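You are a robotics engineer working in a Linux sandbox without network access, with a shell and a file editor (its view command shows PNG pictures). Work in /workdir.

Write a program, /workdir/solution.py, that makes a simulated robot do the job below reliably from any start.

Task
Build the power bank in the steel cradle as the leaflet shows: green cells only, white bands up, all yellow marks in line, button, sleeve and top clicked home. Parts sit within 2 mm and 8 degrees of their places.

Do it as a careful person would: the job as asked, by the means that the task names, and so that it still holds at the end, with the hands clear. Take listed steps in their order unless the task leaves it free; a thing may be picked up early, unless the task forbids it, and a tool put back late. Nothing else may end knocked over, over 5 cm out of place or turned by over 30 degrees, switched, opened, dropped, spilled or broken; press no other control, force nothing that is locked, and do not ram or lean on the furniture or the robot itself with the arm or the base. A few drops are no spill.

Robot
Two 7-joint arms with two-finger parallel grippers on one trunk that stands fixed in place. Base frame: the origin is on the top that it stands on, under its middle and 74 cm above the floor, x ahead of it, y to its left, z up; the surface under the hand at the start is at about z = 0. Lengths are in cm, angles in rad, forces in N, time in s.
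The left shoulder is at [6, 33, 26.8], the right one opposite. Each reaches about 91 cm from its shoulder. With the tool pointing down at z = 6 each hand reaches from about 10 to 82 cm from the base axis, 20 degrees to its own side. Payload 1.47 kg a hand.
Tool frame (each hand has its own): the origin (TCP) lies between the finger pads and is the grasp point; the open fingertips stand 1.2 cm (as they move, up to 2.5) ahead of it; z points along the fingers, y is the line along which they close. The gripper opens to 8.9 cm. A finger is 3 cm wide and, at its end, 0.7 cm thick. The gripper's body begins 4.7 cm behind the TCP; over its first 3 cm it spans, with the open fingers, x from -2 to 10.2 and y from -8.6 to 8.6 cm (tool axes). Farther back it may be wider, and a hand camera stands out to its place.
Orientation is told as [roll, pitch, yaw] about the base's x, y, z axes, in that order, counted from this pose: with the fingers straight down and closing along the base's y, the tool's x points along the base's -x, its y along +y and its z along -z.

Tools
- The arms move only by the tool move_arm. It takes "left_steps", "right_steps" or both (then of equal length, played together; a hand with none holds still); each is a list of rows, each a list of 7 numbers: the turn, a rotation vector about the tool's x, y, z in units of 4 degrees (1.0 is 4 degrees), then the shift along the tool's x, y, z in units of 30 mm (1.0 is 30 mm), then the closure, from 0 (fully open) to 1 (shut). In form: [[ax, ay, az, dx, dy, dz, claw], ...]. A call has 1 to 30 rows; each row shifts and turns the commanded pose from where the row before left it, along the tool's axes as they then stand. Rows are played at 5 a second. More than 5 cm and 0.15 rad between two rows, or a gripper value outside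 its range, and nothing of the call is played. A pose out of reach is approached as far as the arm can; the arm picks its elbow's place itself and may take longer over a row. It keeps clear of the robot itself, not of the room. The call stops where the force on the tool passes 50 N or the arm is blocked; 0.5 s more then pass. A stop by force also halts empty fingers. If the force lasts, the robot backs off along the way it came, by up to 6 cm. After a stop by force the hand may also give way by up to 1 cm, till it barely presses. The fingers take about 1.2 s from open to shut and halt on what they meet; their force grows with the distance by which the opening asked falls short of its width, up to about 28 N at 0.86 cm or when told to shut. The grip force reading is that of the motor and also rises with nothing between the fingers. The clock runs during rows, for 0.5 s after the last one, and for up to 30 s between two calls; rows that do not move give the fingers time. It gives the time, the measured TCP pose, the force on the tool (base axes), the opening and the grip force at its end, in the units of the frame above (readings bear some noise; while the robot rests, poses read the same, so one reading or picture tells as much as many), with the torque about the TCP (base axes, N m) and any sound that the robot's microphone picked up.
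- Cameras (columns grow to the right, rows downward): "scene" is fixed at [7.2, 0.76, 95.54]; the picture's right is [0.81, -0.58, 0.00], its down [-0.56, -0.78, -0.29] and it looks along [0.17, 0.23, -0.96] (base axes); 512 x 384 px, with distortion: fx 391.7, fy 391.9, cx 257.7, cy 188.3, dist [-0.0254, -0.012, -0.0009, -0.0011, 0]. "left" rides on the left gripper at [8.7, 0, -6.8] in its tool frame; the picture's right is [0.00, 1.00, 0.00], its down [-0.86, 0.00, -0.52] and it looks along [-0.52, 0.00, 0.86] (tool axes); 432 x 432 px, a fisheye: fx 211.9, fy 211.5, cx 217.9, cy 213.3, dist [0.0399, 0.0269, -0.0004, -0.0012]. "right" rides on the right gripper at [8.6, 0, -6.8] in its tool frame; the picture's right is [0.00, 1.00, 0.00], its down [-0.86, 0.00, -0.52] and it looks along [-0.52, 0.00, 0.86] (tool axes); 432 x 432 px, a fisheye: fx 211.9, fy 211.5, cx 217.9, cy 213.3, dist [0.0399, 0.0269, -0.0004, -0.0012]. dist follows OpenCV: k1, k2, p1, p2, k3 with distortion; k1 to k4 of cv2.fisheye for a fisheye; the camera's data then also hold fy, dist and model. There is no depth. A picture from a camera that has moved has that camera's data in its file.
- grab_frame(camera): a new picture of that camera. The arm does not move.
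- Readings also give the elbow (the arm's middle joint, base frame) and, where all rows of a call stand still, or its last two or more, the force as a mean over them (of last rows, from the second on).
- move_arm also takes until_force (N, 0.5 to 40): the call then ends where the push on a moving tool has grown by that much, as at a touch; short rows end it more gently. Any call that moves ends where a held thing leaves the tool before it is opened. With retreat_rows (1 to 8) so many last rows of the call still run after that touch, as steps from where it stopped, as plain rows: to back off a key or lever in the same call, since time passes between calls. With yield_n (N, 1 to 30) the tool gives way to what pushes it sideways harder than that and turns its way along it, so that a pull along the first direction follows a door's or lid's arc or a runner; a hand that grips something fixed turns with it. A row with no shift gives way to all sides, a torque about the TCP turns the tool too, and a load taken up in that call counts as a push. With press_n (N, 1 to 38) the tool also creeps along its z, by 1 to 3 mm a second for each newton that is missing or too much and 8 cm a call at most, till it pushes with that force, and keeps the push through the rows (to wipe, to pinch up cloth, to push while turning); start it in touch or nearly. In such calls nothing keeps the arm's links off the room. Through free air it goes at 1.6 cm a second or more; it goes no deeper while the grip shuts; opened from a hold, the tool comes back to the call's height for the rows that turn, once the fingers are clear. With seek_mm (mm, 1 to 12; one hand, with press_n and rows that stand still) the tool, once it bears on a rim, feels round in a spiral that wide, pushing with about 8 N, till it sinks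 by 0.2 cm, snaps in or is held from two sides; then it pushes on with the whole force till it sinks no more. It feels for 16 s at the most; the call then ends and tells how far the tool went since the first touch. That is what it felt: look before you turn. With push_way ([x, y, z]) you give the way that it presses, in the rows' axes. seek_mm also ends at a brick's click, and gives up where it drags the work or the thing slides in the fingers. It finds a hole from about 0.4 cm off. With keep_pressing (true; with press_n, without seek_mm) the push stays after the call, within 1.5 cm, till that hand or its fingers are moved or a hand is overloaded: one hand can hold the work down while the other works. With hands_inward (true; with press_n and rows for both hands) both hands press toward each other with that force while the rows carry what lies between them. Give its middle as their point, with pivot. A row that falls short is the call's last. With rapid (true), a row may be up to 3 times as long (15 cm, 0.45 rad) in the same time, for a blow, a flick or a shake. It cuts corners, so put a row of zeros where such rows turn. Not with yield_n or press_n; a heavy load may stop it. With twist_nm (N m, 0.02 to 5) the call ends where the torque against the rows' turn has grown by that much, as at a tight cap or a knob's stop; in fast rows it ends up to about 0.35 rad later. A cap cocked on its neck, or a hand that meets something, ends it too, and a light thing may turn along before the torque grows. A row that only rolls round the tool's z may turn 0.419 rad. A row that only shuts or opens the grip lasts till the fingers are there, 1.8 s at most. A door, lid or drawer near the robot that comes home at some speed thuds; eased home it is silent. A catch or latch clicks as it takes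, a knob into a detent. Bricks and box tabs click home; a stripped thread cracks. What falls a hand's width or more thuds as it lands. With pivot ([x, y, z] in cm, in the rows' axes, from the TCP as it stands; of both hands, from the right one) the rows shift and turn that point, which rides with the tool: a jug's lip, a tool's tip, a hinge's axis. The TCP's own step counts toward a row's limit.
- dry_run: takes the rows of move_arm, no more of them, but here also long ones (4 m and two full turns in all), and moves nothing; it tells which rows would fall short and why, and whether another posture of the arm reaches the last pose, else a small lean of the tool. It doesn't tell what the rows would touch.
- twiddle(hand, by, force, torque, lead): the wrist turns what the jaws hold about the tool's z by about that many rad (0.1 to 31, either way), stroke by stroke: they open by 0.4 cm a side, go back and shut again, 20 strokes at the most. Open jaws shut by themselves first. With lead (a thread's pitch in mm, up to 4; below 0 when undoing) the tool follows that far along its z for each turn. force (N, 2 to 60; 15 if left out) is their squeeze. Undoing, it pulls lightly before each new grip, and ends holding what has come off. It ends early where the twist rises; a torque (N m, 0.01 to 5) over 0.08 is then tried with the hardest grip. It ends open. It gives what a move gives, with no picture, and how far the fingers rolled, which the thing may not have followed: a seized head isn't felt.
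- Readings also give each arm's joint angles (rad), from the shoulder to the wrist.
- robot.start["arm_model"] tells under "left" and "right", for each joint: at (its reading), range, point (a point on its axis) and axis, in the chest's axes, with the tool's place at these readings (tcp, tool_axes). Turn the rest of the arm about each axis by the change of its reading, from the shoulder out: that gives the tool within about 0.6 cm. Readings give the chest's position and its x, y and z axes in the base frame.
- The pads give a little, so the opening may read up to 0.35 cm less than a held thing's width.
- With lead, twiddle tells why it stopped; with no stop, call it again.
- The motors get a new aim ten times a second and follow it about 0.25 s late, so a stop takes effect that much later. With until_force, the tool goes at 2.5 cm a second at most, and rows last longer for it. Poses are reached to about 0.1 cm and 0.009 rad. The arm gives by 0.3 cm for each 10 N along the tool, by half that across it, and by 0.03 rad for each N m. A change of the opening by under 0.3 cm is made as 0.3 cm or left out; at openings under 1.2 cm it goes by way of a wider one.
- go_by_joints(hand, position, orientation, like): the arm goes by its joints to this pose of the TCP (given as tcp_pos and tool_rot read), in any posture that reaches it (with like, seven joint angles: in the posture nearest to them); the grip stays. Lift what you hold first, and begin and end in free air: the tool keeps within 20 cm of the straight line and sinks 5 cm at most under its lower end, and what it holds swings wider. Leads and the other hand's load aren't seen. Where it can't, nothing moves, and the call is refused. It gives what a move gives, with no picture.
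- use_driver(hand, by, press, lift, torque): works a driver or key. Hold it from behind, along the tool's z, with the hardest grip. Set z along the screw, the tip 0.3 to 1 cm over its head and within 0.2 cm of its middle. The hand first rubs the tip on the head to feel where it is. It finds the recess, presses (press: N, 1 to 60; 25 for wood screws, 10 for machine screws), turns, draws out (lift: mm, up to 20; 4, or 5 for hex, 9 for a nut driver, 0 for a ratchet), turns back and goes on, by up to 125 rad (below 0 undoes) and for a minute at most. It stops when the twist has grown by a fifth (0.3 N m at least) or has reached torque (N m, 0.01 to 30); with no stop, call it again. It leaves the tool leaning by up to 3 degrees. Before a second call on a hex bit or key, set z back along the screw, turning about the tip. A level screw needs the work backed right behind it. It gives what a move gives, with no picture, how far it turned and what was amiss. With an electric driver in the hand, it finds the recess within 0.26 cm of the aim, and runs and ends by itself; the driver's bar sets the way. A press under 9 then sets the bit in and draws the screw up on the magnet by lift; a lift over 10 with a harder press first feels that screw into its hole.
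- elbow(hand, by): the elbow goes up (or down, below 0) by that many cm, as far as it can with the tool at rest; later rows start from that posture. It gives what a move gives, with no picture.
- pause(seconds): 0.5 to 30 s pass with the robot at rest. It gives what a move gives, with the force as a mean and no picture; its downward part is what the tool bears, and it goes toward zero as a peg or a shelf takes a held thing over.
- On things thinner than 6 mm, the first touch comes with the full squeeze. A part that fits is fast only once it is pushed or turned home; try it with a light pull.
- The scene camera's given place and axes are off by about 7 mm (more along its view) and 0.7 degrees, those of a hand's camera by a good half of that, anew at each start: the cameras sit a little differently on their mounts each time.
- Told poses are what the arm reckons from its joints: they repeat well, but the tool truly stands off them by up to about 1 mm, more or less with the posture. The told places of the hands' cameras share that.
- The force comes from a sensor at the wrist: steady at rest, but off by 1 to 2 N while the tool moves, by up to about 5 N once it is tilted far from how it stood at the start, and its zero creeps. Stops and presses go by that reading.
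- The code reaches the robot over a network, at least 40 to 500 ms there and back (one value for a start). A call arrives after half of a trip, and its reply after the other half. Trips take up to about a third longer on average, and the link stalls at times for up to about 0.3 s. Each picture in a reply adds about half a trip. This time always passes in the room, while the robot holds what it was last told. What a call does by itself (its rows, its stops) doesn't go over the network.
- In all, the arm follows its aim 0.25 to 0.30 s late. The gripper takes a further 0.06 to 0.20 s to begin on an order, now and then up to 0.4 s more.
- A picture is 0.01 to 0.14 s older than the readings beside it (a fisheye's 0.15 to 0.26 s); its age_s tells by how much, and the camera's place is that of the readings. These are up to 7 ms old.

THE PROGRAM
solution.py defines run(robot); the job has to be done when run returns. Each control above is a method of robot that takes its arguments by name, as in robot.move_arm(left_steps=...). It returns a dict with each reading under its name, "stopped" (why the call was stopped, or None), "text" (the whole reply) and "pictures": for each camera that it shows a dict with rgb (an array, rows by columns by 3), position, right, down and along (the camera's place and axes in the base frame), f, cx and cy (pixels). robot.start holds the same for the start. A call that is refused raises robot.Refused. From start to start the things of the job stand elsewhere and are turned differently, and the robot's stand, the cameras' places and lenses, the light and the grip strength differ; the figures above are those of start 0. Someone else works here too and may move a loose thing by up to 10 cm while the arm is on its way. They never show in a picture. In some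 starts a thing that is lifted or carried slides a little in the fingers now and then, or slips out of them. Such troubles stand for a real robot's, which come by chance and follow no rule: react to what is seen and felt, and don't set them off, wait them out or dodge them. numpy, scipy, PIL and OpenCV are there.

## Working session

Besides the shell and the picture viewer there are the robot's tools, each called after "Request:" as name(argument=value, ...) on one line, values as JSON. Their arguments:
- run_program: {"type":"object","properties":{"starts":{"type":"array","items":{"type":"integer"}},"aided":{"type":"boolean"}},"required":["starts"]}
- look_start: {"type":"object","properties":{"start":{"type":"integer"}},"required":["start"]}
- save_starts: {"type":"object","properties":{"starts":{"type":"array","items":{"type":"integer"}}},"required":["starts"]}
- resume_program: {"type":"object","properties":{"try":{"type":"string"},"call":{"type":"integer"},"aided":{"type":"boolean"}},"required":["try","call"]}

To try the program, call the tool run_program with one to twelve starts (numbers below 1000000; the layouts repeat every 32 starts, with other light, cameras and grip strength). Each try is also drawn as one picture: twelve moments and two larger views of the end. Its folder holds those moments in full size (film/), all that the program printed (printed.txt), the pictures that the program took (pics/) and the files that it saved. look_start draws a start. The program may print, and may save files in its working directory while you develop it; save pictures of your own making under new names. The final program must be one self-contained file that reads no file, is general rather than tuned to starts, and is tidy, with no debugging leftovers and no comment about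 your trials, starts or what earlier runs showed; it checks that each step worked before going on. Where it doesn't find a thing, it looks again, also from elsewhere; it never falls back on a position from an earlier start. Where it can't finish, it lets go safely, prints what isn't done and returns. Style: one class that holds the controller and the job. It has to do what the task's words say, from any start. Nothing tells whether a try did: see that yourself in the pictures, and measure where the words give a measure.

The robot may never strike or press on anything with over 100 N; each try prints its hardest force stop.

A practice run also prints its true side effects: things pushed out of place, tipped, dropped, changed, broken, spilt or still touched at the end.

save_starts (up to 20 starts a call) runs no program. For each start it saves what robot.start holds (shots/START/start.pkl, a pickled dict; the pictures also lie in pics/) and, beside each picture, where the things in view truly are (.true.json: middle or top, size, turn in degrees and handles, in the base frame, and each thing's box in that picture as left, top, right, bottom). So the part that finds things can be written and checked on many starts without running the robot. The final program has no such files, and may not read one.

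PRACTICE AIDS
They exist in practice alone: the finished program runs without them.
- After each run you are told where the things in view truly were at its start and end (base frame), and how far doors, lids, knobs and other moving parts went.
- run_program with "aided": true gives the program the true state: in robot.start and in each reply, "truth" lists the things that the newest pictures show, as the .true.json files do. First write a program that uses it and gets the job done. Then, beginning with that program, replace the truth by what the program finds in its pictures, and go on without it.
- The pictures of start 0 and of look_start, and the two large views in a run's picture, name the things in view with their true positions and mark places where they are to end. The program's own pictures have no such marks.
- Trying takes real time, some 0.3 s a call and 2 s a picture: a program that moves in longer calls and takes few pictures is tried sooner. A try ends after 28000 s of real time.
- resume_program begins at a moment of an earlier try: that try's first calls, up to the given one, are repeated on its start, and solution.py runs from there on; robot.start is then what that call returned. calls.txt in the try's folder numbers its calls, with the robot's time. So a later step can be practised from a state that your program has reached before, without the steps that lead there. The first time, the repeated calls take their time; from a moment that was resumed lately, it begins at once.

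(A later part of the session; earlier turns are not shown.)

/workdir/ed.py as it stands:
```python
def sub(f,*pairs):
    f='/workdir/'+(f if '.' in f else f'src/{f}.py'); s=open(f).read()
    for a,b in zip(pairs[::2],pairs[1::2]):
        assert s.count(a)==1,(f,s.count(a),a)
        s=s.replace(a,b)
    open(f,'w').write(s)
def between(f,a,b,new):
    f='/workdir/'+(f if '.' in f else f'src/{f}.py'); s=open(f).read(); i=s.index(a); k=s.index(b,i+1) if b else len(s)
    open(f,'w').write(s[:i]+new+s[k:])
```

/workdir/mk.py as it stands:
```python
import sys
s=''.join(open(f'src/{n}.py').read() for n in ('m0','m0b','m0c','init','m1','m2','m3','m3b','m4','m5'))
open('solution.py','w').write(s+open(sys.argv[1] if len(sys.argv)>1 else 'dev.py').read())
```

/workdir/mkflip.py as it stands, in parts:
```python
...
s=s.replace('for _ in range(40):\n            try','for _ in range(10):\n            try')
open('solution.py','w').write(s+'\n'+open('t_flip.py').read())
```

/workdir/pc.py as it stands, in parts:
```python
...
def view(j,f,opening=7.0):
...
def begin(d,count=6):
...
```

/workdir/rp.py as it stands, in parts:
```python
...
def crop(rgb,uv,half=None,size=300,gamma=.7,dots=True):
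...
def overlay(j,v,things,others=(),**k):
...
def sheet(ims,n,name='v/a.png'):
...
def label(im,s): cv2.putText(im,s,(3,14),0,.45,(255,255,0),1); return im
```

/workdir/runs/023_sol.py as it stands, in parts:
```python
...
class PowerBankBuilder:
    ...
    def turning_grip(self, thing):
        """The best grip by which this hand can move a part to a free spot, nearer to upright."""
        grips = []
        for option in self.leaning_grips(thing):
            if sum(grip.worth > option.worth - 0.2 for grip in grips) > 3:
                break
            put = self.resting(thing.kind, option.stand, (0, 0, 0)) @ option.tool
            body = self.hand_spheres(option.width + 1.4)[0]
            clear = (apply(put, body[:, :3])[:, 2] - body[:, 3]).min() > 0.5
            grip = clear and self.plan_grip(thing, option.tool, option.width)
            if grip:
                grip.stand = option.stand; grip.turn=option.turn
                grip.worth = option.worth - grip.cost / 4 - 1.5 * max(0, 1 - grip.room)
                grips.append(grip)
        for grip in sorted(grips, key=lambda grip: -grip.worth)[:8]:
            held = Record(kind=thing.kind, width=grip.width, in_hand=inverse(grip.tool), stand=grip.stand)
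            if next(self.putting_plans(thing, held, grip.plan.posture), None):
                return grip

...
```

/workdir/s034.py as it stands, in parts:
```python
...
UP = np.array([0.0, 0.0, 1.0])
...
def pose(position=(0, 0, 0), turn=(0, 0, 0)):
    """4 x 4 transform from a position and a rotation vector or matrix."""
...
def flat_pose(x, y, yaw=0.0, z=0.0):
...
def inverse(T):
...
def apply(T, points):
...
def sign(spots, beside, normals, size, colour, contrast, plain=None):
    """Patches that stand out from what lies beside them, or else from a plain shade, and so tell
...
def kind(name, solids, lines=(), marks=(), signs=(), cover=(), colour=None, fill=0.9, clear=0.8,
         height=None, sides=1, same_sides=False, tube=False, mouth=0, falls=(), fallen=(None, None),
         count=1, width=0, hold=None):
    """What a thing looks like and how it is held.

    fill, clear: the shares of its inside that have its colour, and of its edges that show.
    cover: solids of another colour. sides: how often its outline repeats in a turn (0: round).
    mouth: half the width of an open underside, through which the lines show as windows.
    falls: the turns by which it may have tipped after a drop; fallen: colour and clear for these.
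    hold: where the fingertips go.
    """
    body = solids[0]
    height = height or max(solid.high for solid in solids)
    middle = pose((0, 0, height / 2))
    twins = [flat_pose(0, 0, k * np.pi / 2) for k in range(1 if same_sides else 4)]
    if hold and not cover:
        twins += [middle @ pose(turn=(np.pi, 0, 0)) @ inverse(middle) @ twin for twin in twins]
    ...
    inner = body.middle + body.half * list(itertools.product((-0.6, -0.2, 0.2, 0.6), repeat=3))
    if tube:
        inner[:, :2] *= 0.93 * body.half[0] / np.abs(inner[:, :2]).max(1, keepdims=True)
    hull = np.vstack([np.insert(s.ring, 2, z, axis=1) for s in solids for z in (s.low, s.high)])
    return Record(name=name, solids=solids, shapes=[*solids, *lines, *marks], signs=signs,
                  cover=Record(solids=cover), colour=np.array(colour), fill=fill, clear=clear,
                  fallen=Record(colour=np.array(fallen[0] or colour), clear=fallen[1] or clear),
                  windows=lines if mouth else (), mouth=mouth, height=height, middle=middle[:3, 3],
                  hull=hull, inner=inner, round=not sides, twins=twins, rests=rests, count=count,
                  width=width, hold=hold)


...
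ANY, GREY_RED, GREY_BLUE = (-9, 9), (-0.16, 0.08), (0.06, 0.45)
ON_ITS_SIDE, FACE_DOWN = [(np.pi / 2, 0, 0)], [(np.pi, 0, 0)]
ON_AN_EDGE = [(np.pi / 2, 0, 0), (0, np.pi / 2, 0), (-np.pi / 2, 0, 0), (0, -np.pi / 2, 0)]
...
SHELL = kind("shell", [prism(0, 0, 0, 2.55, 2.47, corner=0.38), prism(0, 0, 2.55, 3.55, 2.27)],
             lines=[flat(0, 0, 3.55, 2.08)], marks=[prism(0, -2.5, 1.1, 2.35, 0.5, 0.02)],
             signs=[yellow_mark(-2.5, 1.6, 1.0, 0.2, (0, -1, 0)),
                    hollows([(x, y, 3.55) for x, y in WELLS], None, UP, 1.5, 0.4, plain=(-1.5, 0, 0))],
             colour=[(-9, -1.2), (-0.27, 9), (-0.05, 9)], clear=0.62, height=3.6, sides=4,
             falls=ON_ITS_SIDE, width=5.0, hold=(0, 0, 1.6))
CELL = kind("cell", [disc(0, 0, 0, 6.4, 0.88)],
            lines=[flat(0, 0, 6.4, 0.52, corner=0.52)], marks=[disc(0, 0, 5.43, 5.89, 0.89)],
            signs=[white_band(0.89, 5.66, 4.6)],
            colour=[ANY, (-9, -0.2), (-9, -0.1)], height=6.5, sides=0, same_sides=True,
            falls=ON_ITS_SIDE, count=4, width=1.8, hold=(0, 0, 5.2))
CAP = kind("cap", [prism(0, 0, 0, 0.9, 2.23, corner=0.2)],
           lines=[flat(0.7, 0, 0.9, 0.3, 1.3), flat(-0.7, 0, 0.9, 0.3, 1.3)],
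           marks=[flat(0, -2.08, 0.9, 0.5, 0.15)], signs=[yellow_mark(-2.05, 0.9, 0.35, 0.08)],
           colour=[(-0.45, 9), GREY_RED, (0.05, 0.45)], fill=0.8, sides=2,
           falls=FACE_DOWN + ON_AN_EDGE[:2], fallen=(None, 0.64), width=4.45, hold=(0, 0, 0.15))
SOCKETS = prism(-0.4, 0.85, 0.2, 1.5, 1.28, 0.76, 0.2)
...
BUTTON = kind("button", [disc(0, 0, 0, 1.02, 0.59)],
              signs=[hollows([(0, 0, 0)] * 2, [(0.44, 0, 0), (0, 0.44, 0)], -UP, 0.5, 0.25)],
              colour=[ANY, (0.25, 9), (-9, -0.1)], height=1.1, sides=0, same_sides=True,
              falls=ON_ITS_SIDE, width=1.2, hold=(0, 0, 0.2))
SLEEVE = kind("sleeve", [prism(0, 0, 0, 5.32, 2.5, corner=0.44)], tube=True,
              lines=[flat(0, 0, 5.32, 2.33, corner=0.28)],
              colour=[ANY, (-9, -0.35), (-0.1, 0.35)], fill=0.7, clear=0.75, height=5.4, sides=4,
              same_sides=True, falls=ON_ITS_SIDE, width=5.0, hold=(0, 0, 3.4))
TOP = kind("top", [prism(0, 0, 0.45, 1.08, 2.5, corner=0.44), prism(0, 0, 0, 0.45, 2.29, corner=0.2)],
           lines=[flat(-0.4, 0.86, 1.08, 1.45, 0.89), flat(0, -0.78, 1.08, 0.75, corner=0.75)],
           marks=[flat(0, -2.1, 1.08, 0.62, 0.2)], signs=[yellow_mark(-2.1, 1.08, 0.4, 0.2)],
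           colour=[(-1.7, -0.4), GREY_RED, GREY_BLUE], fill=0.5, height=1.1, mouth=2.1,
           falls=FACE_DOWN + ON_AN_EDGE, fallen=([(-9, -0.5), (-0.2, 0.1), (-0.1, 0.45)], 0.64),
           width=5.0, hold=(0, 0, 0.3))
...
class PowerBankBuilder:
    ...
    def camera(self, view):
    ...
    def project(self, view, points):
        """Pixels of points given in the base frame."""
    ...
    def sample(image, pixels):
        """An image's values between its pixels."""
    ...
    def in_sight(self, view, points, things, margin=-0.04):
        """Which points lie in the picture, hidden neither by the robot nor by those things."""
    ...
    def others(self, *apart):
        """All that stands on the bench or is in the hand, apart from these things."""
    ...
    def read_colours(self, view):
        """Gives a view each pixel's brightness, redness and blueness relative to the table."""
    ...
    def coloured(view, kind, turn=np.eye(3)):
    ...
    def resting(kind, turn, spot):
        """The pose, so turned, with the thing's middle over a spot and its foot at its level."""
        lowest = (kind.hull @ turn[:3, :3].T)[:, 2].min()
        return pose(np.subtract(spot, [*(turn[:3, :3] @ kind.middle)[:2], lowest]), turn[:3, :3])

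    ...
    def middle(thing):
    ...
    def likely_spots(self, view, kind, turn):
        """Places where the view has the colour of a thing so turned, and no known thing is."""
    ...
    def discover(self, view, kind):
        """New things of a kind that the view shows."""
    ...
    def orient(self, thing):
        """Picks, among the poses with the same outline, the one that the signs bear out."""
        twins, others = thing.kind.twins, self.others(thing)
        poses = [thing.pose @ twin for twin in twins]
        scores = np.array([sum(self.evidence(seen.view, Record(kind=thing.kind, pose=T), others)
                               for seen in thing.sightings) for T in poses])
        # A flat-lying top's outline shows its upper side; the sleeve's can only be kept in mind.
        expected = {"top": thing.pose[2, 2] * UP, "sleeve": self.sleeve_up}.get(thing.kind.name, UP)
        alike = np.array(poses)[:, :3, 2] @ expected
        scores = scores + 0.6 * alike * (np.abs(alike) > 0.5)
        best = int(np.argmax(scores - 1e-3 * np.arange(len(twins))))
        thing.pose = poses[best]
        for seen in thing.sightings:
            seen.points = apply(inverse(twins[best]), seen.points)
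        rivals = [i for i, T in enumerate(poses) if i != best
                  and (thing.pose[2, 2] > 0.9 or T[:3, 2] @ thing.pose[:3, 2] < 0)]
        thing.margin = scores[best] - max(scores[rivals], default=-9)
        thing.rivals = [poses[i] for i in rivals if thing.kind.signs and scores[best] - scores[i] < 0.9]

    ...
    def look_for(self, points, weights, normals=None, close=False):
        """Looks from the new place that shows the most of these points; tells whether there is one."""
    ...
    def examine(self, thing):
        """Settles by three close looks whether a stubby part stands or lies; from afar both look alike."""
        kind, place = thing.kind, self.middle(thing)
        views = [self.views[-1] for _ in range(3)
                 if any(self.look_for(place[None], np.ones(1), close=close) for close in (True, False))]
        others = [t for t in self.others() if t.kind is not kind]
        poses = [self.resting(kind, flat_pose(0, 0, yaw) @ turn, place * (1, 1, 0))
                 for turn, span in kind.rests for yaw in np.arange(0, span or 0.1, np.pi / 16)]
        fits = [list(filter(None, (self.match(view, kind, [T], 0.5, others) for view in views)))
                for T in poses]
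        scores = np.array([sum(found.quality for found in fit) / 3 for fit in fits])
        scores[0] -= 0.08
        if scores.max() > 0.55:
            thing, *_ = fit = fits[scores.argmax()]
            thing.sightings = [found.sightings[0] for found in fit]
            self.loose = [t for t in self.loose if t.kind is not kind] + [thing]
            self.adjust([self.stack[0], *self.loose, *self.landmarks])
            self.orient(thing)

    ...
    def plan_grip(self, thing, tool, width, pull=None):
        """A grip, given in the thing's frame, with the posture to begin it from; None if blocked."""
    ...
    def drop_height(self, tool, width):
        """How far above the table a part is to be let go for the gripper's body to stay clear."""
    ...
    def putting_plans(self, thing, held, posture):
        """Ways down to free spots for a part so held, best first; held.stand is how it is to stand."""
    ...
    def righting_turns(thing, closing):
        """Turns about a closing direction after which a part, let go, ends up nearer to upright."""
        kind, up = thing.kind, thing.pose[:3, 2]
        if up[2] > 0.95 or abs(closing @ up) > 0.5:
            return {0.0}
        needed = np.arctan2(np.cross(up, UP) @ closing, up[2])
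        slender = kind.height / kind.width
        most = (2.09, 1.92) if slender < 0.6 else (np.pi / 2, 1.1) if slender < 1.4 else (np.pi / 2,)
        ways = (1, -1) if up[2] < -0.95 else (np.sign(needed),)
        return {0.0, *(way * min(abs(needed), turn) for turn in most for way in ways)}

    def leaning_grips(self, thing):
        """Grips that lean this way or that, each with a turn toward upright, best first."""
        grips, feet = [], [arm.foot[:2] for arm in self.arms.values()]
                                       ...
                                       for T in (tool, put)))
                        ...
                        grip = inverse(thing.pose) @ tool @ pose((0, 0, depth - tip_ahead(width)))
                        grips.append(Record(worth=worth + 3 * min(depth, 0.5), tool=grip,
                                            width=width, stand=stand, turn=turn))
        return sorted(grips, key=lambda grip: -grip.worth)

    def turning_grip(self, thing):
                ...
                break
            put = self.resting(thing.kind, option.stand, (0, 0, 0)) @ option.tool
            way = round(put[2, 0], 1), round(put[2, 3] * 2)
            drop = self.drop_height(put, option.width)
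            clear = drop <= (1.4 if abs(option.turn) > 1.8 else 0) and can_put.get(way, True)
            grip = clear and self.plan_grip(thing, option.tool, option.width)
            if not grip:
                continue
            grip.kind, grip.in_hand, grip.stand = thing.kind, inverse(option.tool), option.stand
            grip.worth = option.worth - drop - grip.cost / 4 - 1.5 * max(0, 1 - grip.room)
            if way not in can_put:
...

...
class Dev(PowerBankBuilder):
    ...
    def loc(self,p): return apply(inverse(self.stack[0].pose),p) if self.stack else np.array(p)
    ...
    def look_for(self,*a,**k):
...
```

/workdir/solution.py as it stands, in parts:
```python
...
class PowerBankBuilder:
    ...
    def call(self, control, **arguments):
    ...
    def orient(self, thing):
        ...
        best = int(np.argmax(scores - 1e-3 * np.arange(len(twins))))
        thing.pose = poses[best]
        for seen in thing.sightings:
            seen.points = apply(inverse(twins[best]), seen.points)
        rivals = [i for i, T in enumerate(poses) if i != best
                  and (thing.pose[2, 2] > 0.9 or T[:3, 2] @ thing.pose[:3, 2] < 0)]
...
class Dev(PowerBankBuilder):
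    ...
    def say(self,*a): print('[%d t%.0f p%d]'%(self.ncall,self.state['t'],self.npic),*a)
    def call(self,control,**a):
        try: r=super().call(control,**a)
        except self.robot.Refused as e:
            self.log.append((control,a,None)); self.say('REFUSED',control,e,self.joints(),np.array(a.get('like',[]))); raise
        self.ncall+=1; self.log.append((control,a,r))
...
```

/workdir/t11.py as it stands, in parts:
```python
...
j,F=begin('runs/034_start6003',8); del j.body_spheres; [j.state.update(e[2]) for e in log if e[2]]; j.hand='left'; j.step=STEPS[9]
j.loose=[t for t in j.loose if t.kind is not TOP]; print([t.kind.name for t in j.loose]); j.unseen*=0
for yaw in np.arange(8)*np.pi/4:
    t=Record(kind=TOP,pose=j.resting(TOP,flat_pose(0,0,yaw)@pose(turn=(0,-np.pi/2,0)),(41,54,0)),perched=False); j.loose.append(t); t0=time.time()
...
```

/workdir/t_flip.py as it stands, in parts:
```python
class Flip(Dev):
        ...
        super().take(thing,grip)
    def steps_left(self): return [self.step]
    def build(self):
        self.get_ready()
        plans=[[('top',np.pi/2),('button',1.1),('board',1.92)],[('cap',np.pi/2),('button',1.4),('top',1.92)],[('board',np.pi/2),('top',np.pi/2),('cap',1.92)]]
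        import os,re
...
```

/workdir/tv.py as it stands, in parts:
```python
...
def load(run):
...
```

View /workdir/v/a.png

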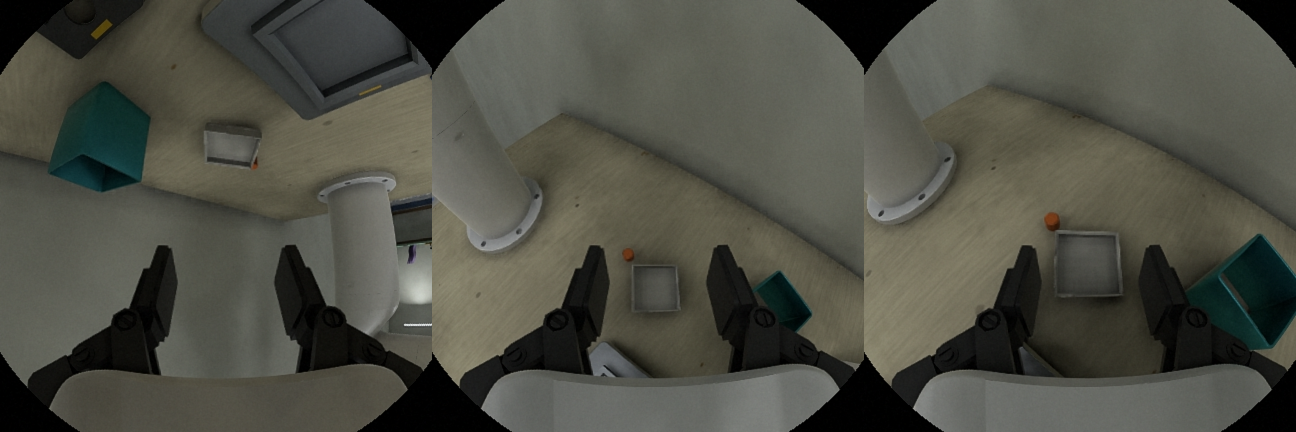

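```bash
cd /workdir && cat > tmp_ed.py <<'E'
from ed import *
sub('m0c',
'''tube=False, mouth=0, falls=(), fallen=(None, None),
         count=1, width=0, hold=None):''','''tube=False, mouth=0, posts=(), falls=(),
         fallen=(None, None), count=1, width=0, hold=None):''',
'''    falls: the turns by which''','''    posts: the tips of pins, too thin to show, on which it may rest.
    falls: the turns by which''',
'''hull=hull, inner=inner, round=not sides, twins=twins, rests=rests, count=count,
                  width=width, hold=hold)''','''hull=hull, feet=np.vstack([hull, *posts]), inner=inner, round=not sides, twins=twins,
                  rests=rests, count=count, width=width, hold=hold)''',
'''           falls=FACE_DOWN + ON_AN_EDGE[:2], fallen=(None, 0.64), width=4.45''',
'''           posts=[(1.4, 1.4, 1.55), (-1.4, -1.4, 1.55)], falls=[(2.086, 2.086, 0)], fallen=(None, 0.7),
           width=4.45''')
sub('m3','lowest = (kind.hull @ turn[:3, :3].T)[:, 2].min()','lowest = (kind.feet @ turn[:3, :3].T)[:, 2].min()',
'''        # A flat-lying top's outline shows its upper side; the sleeve's can only be kept in mind.
        expected = {"top": thing.pose[2, 2] * UP, "sleeve": self.sleeve_up}.get(thing.kind.name, UP)
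''','''        # The outlines of top and cap show their upper sides; the sleeve's can only be kept in mind.
        fitted = thing.pose[2, 2] * UP
        expected = {"top": fitted, "cap": fitted, "sleeve": self.sleeve_up}.get(thing.kind.name, UP)
''')
sub('m4','''        kind, place = thing.kind, self.middle(thing)
        views = [self.views[-1] for _ in range(3)
                 if any(self.look_for(place[None], np.ones(1), close=close) for close in (True, False))]
''','''        kind, place = thing.kind, self.middle(thing)
        above = np.array([place + 0.7 * kind.height * UP])
        views = [self.views[-1] for _ in range(3)
                 if any(self.look_for(above, np.ones(1), close=close) for close in (True, False))]
''')
between('m5','''        slender = kind.height / kind.width
''','''    def leaning_grips''','''        slender = kind.height / kind.width
        most = (2.09, 1.92) if slender < 0.6 else (np.pi / 2, 1.1) if slender < 1.4 else (np.pi / 2,)
        ways = (needed, needed - 2 * np.pi * np.sign(needed)) if up[2] < -0.95 else (needed,)
        return {0.0, *(np.clip(way, -turn, turn) for turn in most for way in ways
                       if slender >= 0.6 or abs(way) - turn < 1.27)}

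''')
sub('m5','''                        grips.append(Record(worth=worth + 3 * min(depth, 0.5), tool=grip,
                                            width=width, stand=stand, turn=turn))
''','''                        put = self.resting(thing.kind, stand, (0, 0, 0)) @ grip
                        drop = self.drop_height(put, width)
                        if drop <= 1.4 * (abs(turn) > 1 and thing.kind.height < 0.6 * thing.kind.width):
                            grips.append(Record(worth=worth + 3 * min(depth, 0.5) - drop, tool=grip, put=put,
                                                width=width, stand=stand, turn=turn))
''',
'''            put = self.resting(thing.kind, option.stand, (0, 0, 0)) @ option.tool
            way = round(put[2, 0], 1), round(put[2, 3] * 2)
            drop = self.drop_height(put, option.width)
            clear = drop <= (1.4 if abs(option.turn) > 1.8 else 0) and can_put.get(way, True)
            grip = clear and self.plan_grip(thing, option.tool, option.width)
''','''            way = round(option.put[2, 0], 1), round(option.put[2, 3] * 2)
            grip = can_put.get(way, True) and self.plan_grip(thing, option.tool, option.width)
''','option.worth - drop - grip.cost','option.worth - grip.cost')
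E
python3 tmp_ed.py; python3 mk.py
cat > t12.py <<'E'
from pc import *
d='runs/034_start6005'; j,F=begin(d,12); keep=[t for t in j.loose if t.kind in (BUTTON,SLEEVE,SHELL,CELL)]; j.loose=keep; j.tumbled={'cap'}; ims=[]
rests=CAP.rests+[(pose(turn=(np.pi,0,0)),np.pi)]; feet=CAP.feet
for c,a,b in (((-0.62,8.28,.8),166,316),((10.92,3.81,.8),341,392),((-11.68,-4.46,.8),405,480),((-15.82,-2.08,.8),504,570)):
    c=apply(j.stack[0].pose,c); cnt=0
    for n in sorted(F):
        if not a<=n<=b or cnt>=7 or np.linalg.norm(c-json.load(open(F[n]))['position'])>32: continue
        v=view(j,F[n],6)
        if not j.in_sight(v,c+[[0,0,.6],[1,1,0],[-1,-1,0],[1,-1,0],[-1,1,0]],j.others()).all(): continue
        j.read_colours(v); s=[]; cnt+=1
        for k,rest in enumerate(rests):
            CAP.rests=[rest]; CAP.feet=feet if k<2 else CAP.hull
            r=[t for t in j.discover(v,CAP) if np.linalg.norm((j.middle(t)-c)[:2])<3]; t=max(r,key=lambda t:t.quality,default=None)
            s.append('%.2f/%.2f f%.1f'%(t.quality,t.sightings[0].support,t.fill) if t else '      -       ')
            if k==1 and t: ims.append(rp.label(rp.overlay(j,v,[t],j.others(),size=160),'%d %.2f'%(n,t.quality))); z=t.pose[:3,2]
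        print(n,'d%2.0f'%np.linalg.norm(j.camera(v)[:3,3]-c),' | '.join(s),z,flush=True)
rp.sheet(ims,7)
E
(timeout 400 python3 t12.py > o0.txt 2>&1 & timeout 400 python3 t11.py > o1.txt 2>&1; wait); cat o0.txt o1.txt
```

```text
Traceback (most recent call last):
  File "/workdir/t12.py", line 16, in <module>
    print(n,'d%2.0f'%np.linalg.norm(j.camera(v)[:3,3]-c),' | '.join(s),z,flush=True)
                                                                       ^
NameError: name 'z' is not defined
['shell', 'cell', 'cell', 'button', 'cap', 'board', 'cell', 'sleeve', 'cell']
[-1.  0.  0.] prospect 1 (np.float64(5.0), 5.0, np.float64(1.0)) 9s
[-0.71 -0.71  0.  ] prospect -1 (np.float64(1.4), 5.0, np.float64(0.0)) 5s
[-0. -1.  0.] prospect 1 (np.float64(1.3), 5.0, np.float64(0.0)) 7s
[ 0.71 -0.71  0.  ] prospect -1 (np.float64(1.4), 1.1, np.float64(0.0)) 10s
[ 1. -0.  0.] prospect 1 (np.float64(3.9), 5.0, np.float64(1.0)) 7s
[0.71 0.71 0.  ] prospect 1 (np.float64(1.4), 5.0, np.float64(0.0)) 7s
[0. 1. 0.] prospect 1 (np.float64(5.0), 5.0, np.float64(1.0)) 6s
[-0.71  0.71  0.  ] prospect 1 (np.float64(5.1), 5.0, np.float64(1.0)) 13s
```

View /workdir/v/a.png

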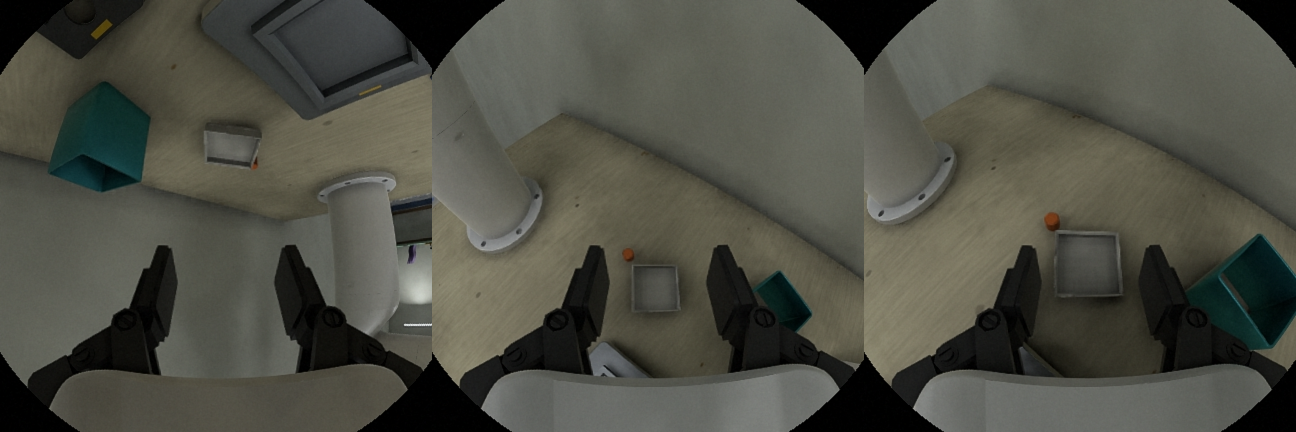

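```bash
cd /workdir && sed -i 's/s=\[\]; cnt+=1/s=[]; cnt+=1; z=None/' t12.py && cat > t13.py <<'E'
exec(open('t11.py').read().split('for yaw in')[0])
for yaw in (np.pi/2,5*np.pi/4):
    t=Record(kind=TOP,pose=j.resting(TOP,flat_pose(0,0,yaw)@pose(turn=(0,-np.pi/2,0)),(41,54,0)),perched=False); j.loose.append(t); print(t.pose[:3,2])
    for o in [o for o in j.leaning_grips(t) if o.turn][:24]:
        T=t.pose@o.tool; g=j.plan_grip(t,o.tool,o.width); s=''
        if g:
            g.kind,g.in_hand,g.stand=TOP,inverse(o.tool),o.stand; s='room %.1f cost %.1f put %s'%(g.room,g.cost,any(j.putting_plans(t,g,g.plan.posture)))
        print('  worth %.1f lean %.0f -> %.0f'%(o.worth,np.degrees(np.arcsin(T[2,0])),np.degrees(np.arcsin(o.put[2,0]))),s)
    j.loose.pop()
E
(timeout 400 python3 t12.py > o0.txt 2>&1 & timeout 400 python3 t13.py > o1.txt 2>&1; wait); cat o0.txt o1.txt
```

```text
170 d28       -        |       -        |       -        None
200 d14 0.49/0.39 f1.0 | 0.87/0.64 f1.0 | 0.87/0.66 f1.0 [-0.   -0.19 -0.98]
205 d28 0.63/0.52 f1.0 | 1.03/0.76 f1.0 | 0.97/0.71 f1.0 [-0.01 -0.19 -0.98]
209 d32 0.60/0.48 f1.0 | 0.96/0.71 f1.0 | 0.88/0.68 f1.0 [-0.19 -0.   -0.98]
214 d26 0.52/0.42 f1.0 | 1.26/0.92 f1.0 | 0.94/0.69 f1.0 [-0.   -0.19 -0.98]
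217 d25 0.52/0.41 f1.0 | 0.67/0.64 f1.0 | 0.51/0.55 f1.0 [-0.19  0.   -0.98]
221 d28 0.65/0.54 f1.0 | 1.16/0.86 f1.0 | 1.04/0.77 f1.0 [-0.19  0.01 -0.98]
343 d23       -        |       -        |       -        None
347 d24       -        |       -        |       -        None
351 d29       -        |       -        |       -        None
355 d23       -        |       -        |       -        None
368 d23       -        |       -        |       -        None
372 d19       -        |       -        |       -        None
375 d18       -        |       -        |       -        None
419 d31       -        |       -        |       -        None
426 d23       -        |       -        |       -        None
429 d27       -        |       -        |       -        None
457 d19 0.50/0.40 f1.0 | 0.86/0.64 f1.0 | 0.57/0.43 f1.0 [-0.02 -0.19 -0.98]
461 d23 0.57/0.46 f1.0 | 0.79/0.59 f1.0 | 0.88/0.65 f1.0 [-0.   -0.19 -0.98]
464 d22 0.55/0.44 f1.0 | 1.18/0.86 f1.0 | 0.86/0.64 f1.0 [-0.19  0.02 -0.98]
468 d28 0.66/0.53 f1.0 | 0.93/0.69 f1.0 | 0.94/0.70 f1.0 [-0.19  0.02 -0.98]
539 d18       -        |       -        |       -        None
542 d13       -        |       -        |       -        None
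545 d11       -        |       -        |       -        None
549 d11       -        |       -        |       -        None
560 d19 0.57/0.45 f1.0 | 1.01/0.74 f1.0 | 0.80/0.60 f1.0 [ 0.18  0.07 -0.98]
564 d28 0.51/0.41 f1.0 | 0.75/0.56 f1.0 | 0.72/0.54 f1.0 [ 0.08 -0.17 -0.98]
567 d29 0.69/0.55 f1.0 | 1.07/0.78 f1.0 | 1.02/0.75 f1.0 [ 0.17  0.08 -0.98]
['shell', 'cell', 'cell', 'button', 'cap', 'board', 'cell', 'sleeve', 'cell']
[-0. -1.  0.]
  worth 5.8 lean -20 -> 70 room 4.0 cost 1.1 put False
  worth 5.6 lean 70 -> -20 
  worth 5.4 lean 70 -> -20 
  worth 5.4 lean -30 -> 60 room 4.0 cost 1.1 put True
  worth 5.4 lean 65 -> -25 
  worth 5.3 lean -35 -> 55 
  worth 5.2 lean -40 -> 50 
  worth 5.2 lean 60 -> -30 
  worth 5.1 lean -20 -> 70 room 4.0 cost 1.1 put False
  worth 5.0 lean -30 -> 60 room 4.0 cost 1.1 put True
  worth 4.9 lean -35 -> 55 
  worth 4.9 lean -40 -> 50 
  worth 4.9 lean 50 -> -40 
  worth 4.6 lean 50 -> -40 
[0.71 0.71 0.  ]
  worth 5.8 lean -20 -> 70 room 4.0 cost 1.0 put False
  worth 5.6 lean 70 -> -20 
  worth 5.4 lean 70 -> -20 
  worth 5.4 lean -30 -> 60 room 1.5 cost 2.0 put True
  worth 5.4 lean 65 -> -25 
  worth 5.3 lean -35 -> 55 room -0.5 cost 6.9 put True
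  worth 5.2 lean -40 -> 50 
  worth 5.2 lean 60 -> -30 
  worth 5.1 lean -20 -> 70 room 4.0 cost 1.0 put True
  worth 5.0 lean -30 -> 60 room 1.5 cost 2.0 put True
  worth 4.9 lean -35 -> 55 room -0.6 cost 7.2 put True
  worth 4.9 lean -40 -> 50 
  worth 4.9 lean 50 -> -40 
  worth 4.6 lean 50 -> -40 
```

View /workdir/v/a.png

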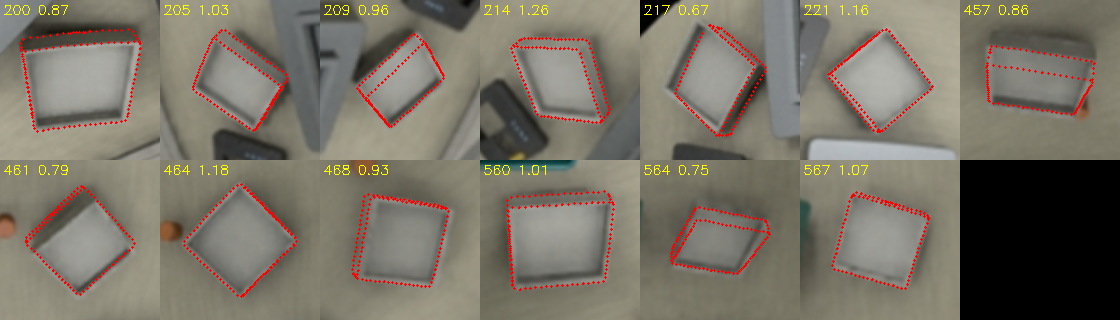

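```bash
cd /workdir && cat > tmp_ed.py <<'E'
from ed import *
sub('m5','way = round(option.put[2, 0], 1)','way = round(option.put[2, 0], 2)')
sub('m0c','''           posts=[(1.4, 1.4, 1.55), (-1.4, -1.4, 1.55)], falls=[(2.086, 2.086, 0)], fallen=(None, 0.7),
           width=4.45''','''           posts=[(1.4, 1.4, 1.55), (-1.4, -1.4, 1.55)], falls=FACE_DOWN,
           fallen=([(-0.9, 9), GREY_RED, (0.04, 0.45)], 0.68), width=4.45''')
E
python3 tmp_ed.py; python3 mk.py
sed -i 's/^rests=CAP.rests+.*/rests=CAP.rests+[(pose(turn=(2.086,2.086,0)),2*np.pi)]; feet=CAP.feet/; s/CAP.feet=feet if k<2 else CAP.hull/CAP.feet=feet/; s/; z=t.pose\[:3,2\]/; z=j.sample(v.shades,j.project(v,apply(t.pose,CAP.inner))); z=np.r_[np.median(z,0),(j.middle(t)-c)[:2]]/' t12.py
timeout 400 python3 t12.py
```

```text
170 d28       -        |       -        |       -        None
200 d14 0.49/0.39 f1.0 | 0.68/0.50 f1.0 | 0.88/0.63 f1.0 [ 0.12 -0.03  0.12  0.15  0.23]
205 d28 0.63/0.52 f1.0 | 0.89/0.67 f1.0 | 1.04/0.76 f1.0 [ 0.15 -0.03  0.12 -0.16 -0.2 ]
209 d32 0.60/0.48 f1.0 | 0.64/0.54 f1.0 | 0.99/0.71 f1.0 [ 0.19 -0.03  0.13 -0.12  0.37]
214 d26 0.52/0.42 f1.0 | 1.03/0.74 f1.0 | 1.30/0.92 f1.0 [ 0.21 -0.03  0.12  0.14 -0.48]
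217 d25 0.52/0.41 f1.0 | 0.79/0.58 f1.0 | 0.56/0.60 f1.0 [ 0.31 -0.03  0.13  0.06  0.15]
221 d28 0.65/0.54 f1.0 | 0.92/0.77 f1.0 | 1.06/0.86 f1.0 [ 0.28 -0.04  0.14  0.17  0.1 ]
343 d23       -        |       -        |       -        None
347 d24       -        |       -        |       -        None
351 d29       -        |       -        |       -        None
355 d23       -        |       -        |       -        None
368 d23       -        |       -        |       -        None
372 d19       -        |       -        |       -        None
375 d18       -        |       -        |       -        None
419 d31       -        |       -        |       -        None
426 d23       -        |       -        |       -        None
429 d27       -        |       -        |       -        None
457 d19 0.50/0.40 f1.0 | 0.59/0.44 f1.0 | 0.88/0.63 f1.0 [ 0.02 -0.04  0.12  0.66 -0.62]
461 d23 0.57/0.46 f1.0 | 0.79/0.57 f1.0 | 0.70/0.51 f1.0 [ 0.21 -0.03  0.12  0.09  0.25]
464 d22 0.55/0.44 f1.0 | 0.98/0.70 f1.0 | 1.22/0.86 f1.0 [-0.08 -0.03  0.11  0.25 -0.1 ]
468 d28 0.66/0.53 f1.0 | 1.03/0.74 f1.0 | 0.96/0.69 f1.0 [-0.11 -0.03  0.11  0.28 -0.18]
539 d18       -        |       -        |       -        None
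542 d13       -        |       -        |       -        None
545 d11       -        |       -        |       -        None
549 d11       -        |       -        |       -        None
560 d19 0.57/0.45 f1.0 | 0.80/0.57 f1.0 | 1.04/0.74 f1.0 [ 0.08 -0.03  0.12  0.3  -0.1 ]
564 d28 0.51/0.41 f1.0 | 0.72/0.53 f1.0 | 0.78/0.56 f1.0 [-0.01 -0.04  0.11 -0.09 -0.24]
567 d29 0.69/0.55 f1.0 | 0.99/0.70 f1.0 | 1.10/0.78 f1.0 [ 0.25 -0.03  0.13  0.13  0.04]
```

View /workdir/v/a.png

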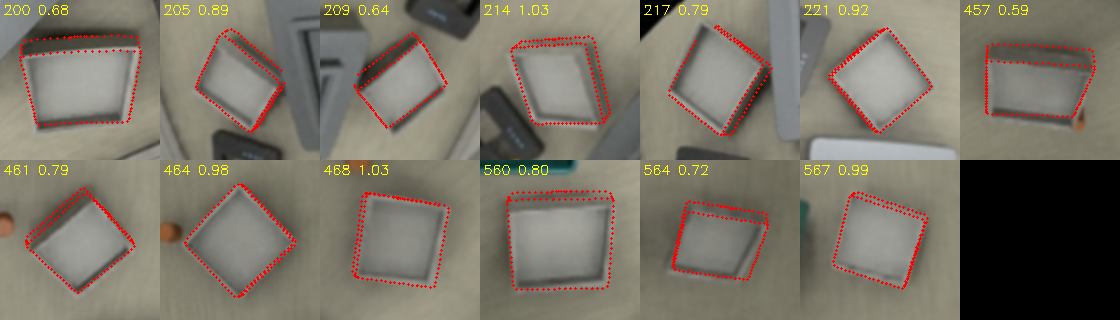

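```bash
cd /workdir && cat > t14.py <<'E'
from pc import *
d='runs/034_start6005'; j,F=begin(d,12); keep=[t for t in j.loose if t.kind in (BUTTON,SLEEVE,SHELL,CELL)]; j.loose=keep; j.tumbled={'cap'}; ims=[]
print([(t.kind.name,j.loc(j.middle(t)).round(0).tolist()) for t in keep])
for c,ns in (((10.92,3.81,1.2),(343,347,351,355,368,372,375)),((-11.68,-4.46,1.2),(419,426,429)),((-15.82,-2.08,1.2),(539,542,545,549))):
    c=apply(j.stack[0].pose,c)
    for n in ns:
        v=view(j,F[n],6); j.read_colours(v); P=c+np.array(list(itertools.product((-1,0,1),(-1,0,1),[0]))); uv=j.project(v,c+np.array([[3,3,0],[-3,-3,0],[3,-3,0],[-3,3,0]]))
        a=rp.crop(v.rgb,uv,size=160,gamma=1,dots=False); b=rp.crop(np.dstack([j.coloured(v,CAP,-np.eye(3))*255]*3),uv,size=160,dots=False)
        ims.append(np.vstack([rp.label(a,str(n)),b])); print(n,np.median(j.sample(v.shades,j.project(v,P)),0),(j.likely_spots(v,CAP,CAP.rests[1][0])-c)[:,:2].round(1).tolist())
rp.sheet(ims,7)
E
timeout 400 python3 t14.py
```

```text
[('cell', [9.0, -3.0, 3.0]), ('cell', [19.0, 12.0, 3.0]), ('shell', [21.0, -20.0, 2.0]), ('sleeve', [-15.0, 6.0, 3.0]), ('cell', [28.0, -5.0, 3.0]), ('button', [-13.0, -9.0, 1.0]), ('cell', [22.0, -8.0, 3.0])]
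343 [ 0.24 -0.    0.01] [[5.1, 11.6], [-25.7, 18.2], [-11.4, 4.1]]
347 [-0.1  -0.   -0.01] [[4.7, 12.0], [12.1, -11.3], [12.2, 0.7]]
351 [ 0.09  0.   -0.  ] [[5.1, 10.8], [-28.9, 20.6], [-33.3, 13.0]]
355 [0.07 0.   0.01] [[4.7, 11.2], [-33.7, 13.8], [-32.1, 21.0]]
368 [0.06 0.   0.  ] [[5.1, 11.2], [-12.2, 3.7], [12.2, -4.1]]
372 [0.14 0.   0.  ] [[5.1, 11.2], [12.6, -1.7], [12.7, 20.7]]
375 [0.11 0.   0.  ] [[5.1, 11.2], [12.7, 19.1], [12.6, 5.1]]
419 [-0.1  -0.   -0.01] [[8.3, -23.0], [-24.0, -9.2], [-19.2, -1.7]]
426 [ 0.01  0.   -0.01] [[8.7, -23.4], [14.0, -5.1], [-3.3, -18.2]]
429 [-0.09 -0.   -0.02] [[8.7, -23.0], [-18.0, -4.5], [-3.3, -18.6]]
539 [-0.11  0.   -0.  ] [[-1.5, -4.7], [-22.0, -7.4], [-22.0, -12.6]]
542 [-0.37 -0.   -0.02] [[-1.5, -4.7], [11.6, -11.6]]
545 [-0.47 -0.   -0.01] [[-1.5, -4.7]]
549 [-0.43 -0.01 -0.03] [[-1.5, -4.7]]
```

View /workdir/v/a.png

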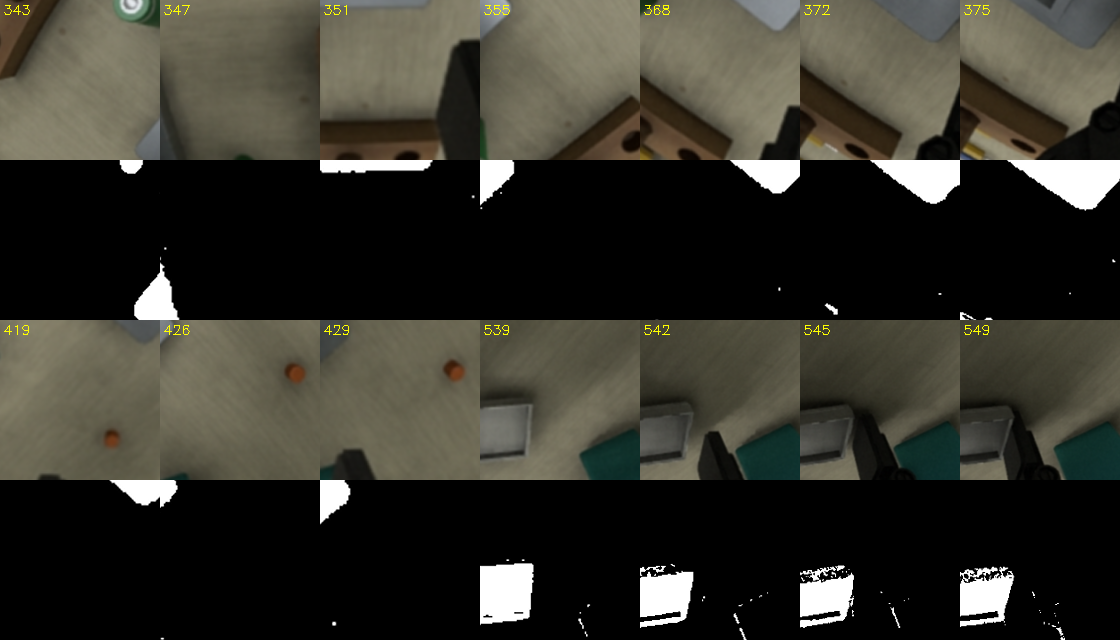

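```bash
cd /workdir && cat > tmp_ed.py <<'E'
from ed import *
sub('m0c','''falls=FACE_DOWN,
           fallen=([(-0.9, 9), GREY_RED, (0.04, 0.45)], 0.68), width=4.45''','''falls=FACE_DOWN, fallen=(None, 0.66),
           width=4.45''')
sub('m3','''        # The outlines of top and cap show their upper sides; the sleeve's can only be kept in mind.
        fitted = thing.pose[2, 2] * UP
        expected = {"top": fitted, "cap": fitted, "sleeve": self.sleeve_up}.get(thing.kind.name, UP)
''','''        # The top's outline shows its upper side, the cap's hints at it, the sleeve's has to be kept in mind.
        expected = {"top": thing.pose[2, 2] * UP, "cap": max(thing.pose[2, 2], 0) * UP,
                    "sleeve": self.sleeve_up}.get(thing.kind.name, UP)
''','''        thing.pose = poses[best]
''','''        thing.pose = poses[best]
        if not thing.perched:
            thing.pose[2, 3] -= apply(thing.pose, thing.kind.feet)[:, 2].min()
''')
sub('t_flip.py',"plans=[[('top',np.pi/2),('button',1.1),('board',1.92)],[('cap',np.pi/2),('button',1.4),('top',1.92)],[('board',np.pi/2),('top',np.pi/2),('cap',1.92)]]",
"plans=[[('button',1.1),('top',np.pi/2),('button',1.3)],[('button',1.4),('top',1.92)],[('button',1.1),('cap',1.92)]]",
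"    def steps_left(self)","""    def call(self,control,**a):
        if self.ncall>330: raise RuntimeError('enough')
        return super().call(control,**a)
    def steps_left(self)""")
E
python3 tmp_ed.py; python3 mk.py; cat t_flip.py >> solution.py; python3 -c "import ast;ast.parse(open('solution.py').read())"
```

```text
(no output)
```

Request:
run_program(starts=[6003,6011], aided=true)

```text
start 6003: the program ran to its end; ended at 687 s after 331 calls; force stops 0; side effects: none; picture: runs/035_start6003/film.png
truly, at the start (base frame, cm): black cell shell middle [53.2, 51.9, 1.8], turned -123.0 degrees; green cell middle [51.1, 45.3, 3.3], turned -145.0 degrees; green cell middle [63.5, 43.3, 3.3], turned 64.0 degrees; green cell middle [35.5, 8.9, 3.3], turned -59.0 degrees; green cell middle [61.2, 38.3, 3.3], turned 8.0 degrees; white contact cap middle [73.8, 37.8, 0.8], turned 69.0 degrees; blue charge board middle [68.4, 32.2, 0.8], turned -73.0 degrees; teal sleeve middle [33.0, 46.1, 2.7], turned -58.0 degrees; black top cap middle [46.0, 47.7, 0.6], turned 135.0 degrees; wiring chart middle [38.9, -27.6, 14.0], turned -135.0 degrees; steel cradle middle [56.3, 31.4, 1.2], turned -135.0 degrees; phone tester middle [18.1, -25.9, 4.7], turned -135.0 degrees; bench supply middle [27.6, -16.3, 4.0], turned -135.0 degrees; wooden cell stand middle [41.1, 21.1, 1.1], turned -135.0 degrees; rusty cell middle [44.1, 18.1, 3.8], turned -135.0 degrees; bench meter middle [37.2, -6.8, 4.0], turned -135.0 degrees
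truly, at the end (base frame, cm): black cell shell middle [53.2, 51.9, 1.8], turned -123.0 degrees; green cell middle [51.1, 45.3, 3.3], turned -145.0 degrees; green cell middle [63.5, 43.3, 3.3], turned 64.0 degrees; green cell middle [35.5, 8.9, 3.3], turned -59.0 degrees; green cell middle [61.2, 38.3, 3.3], turned 8.0 degrees; white contact cap middle [73.8, 37.8, 0.8], turned 69.0 degrees; blue charge board middle [68.4, 32.2, 0.8], turned -73.0 degrees; orange button middle [42.0, 36.3, 0.6], turned 178.0 degrees; teal sleeve middle [33.0, 46.1, 2.7], turned -58.0 degrees; black top cap middle [43.5, 55.9, 0.6], turned 45.0 degrees; steel cradle middle [56.3, 31.4, 1.2], turned -135.0 degrees; wooden cell stand middle [41.1, 21.1, 1.1], turned -135.0 degrees; rusty cell middle [44.1, 18.1, 3.8], turned -135.0 degrees; wiring chart middle [38.9, -27.6, 14.0], turned -135.0 degrees; short yellow lead middle [28.6, 16.6, 0.3]; bench supply middle [27.6, -16.3, 4.0], turned -135.0 degrees
stack 1 setbacks 0

start 6011: the program ran to its end; ended at 198 s after 102 calls; force stops 0; side effects: none; picture: runs/035_start6011/film.png
truly, at the start (base frame, cm): black cell shell middle [65.2, 45.4, 1.8], turned -162.0 degrees; green cell middle [64.1, 27.2, 3.3], turned 38.0 degrees; green cell middle [43.4, 49.2, 3.3], turned 167.0 degrees; green cell middle [42.7, 33.8, 3.3], turned -132.0 degrees; green cell middle [49.5, 24.7, 3.3], turned -111.0 degrees; white contact cap middle [71.9, 36.4, 0.8], turned 111.0 degrees; blue charge board middle [25.9, 39.8, 0.8], turned 172.0 degrees; orange button middle [44.6, 39.2, 0.6], turned -105.0 degrees; teal sleeve middle [55.8, 59.7, 2.7], turned -157.0 degrees; black top cap middle [30.8, 15.9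, 0.6], turned -159.0 degrees; wiring chart middle [38.9, -27.6, 14.0], turned -135.0 degrees; bench supply middle [27.6, -16.3, 4.0], turned -135.0 degrees; phone tester middle [18.1, -25.9, 4.7], turned -135.0 degrees; bench meter middle [37.2, -6.8, 4.0], turned -135.0 degrees; steel cradle middle [56.3, 31.4, 1.2], turned -135.0 degrees; red test plug middle [17.5, -9.6, 0.6], turned -135.0 degrees
truly, at the end (base frame, cm): black cell shell middle [65.2, 45.4, 1.8], turned -162.0 degrees; green cell middle [64.1, 27.2, 3.3], turned 38.0 degrees; green cell middle [43.4, 49.2, 3.3], turned 167.0 degrees; green cell middle [42.7, 33.8, 3.3], turned -132.0 degrees; green cell middle [49.5, 24.7, 3.3], turned -111.0 degrees; white contact cap middle [71.9, 36.4, 0.8], turned 111.0 degrees; blue charge board middle [25.9, 39.8, 0.8], turned 172.0 degrees; orange button middle [37.3, 42.0, 0.6], turned -66.0 degrees; teal sleeve middle [55.8, 59.7, 2.7], turned -157.0 degrees; black top cap middle [30.8, 15.9, 0.6], turned -159.0 degrees; steel cradle middle [56.3, 31.4, 1.2], turned -135.0 degrees; power bank leaflet middle [71.0, 13.4, 13.3], turned -138.0 degrees; rusty cell middle [44.1, 18.1, 3.8], turned -135.0 degrees; wooden cell stand middle [41.1, 21.1, 1.1], turned -135.0 degrees; yellow test plug middle [40.1, 13.1, 0.6], turned -135.0 degrees; wiring chart middle [38.9, -27.6, 14.0], turned -135.0 degrees
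stack 1 setbacks 0
```

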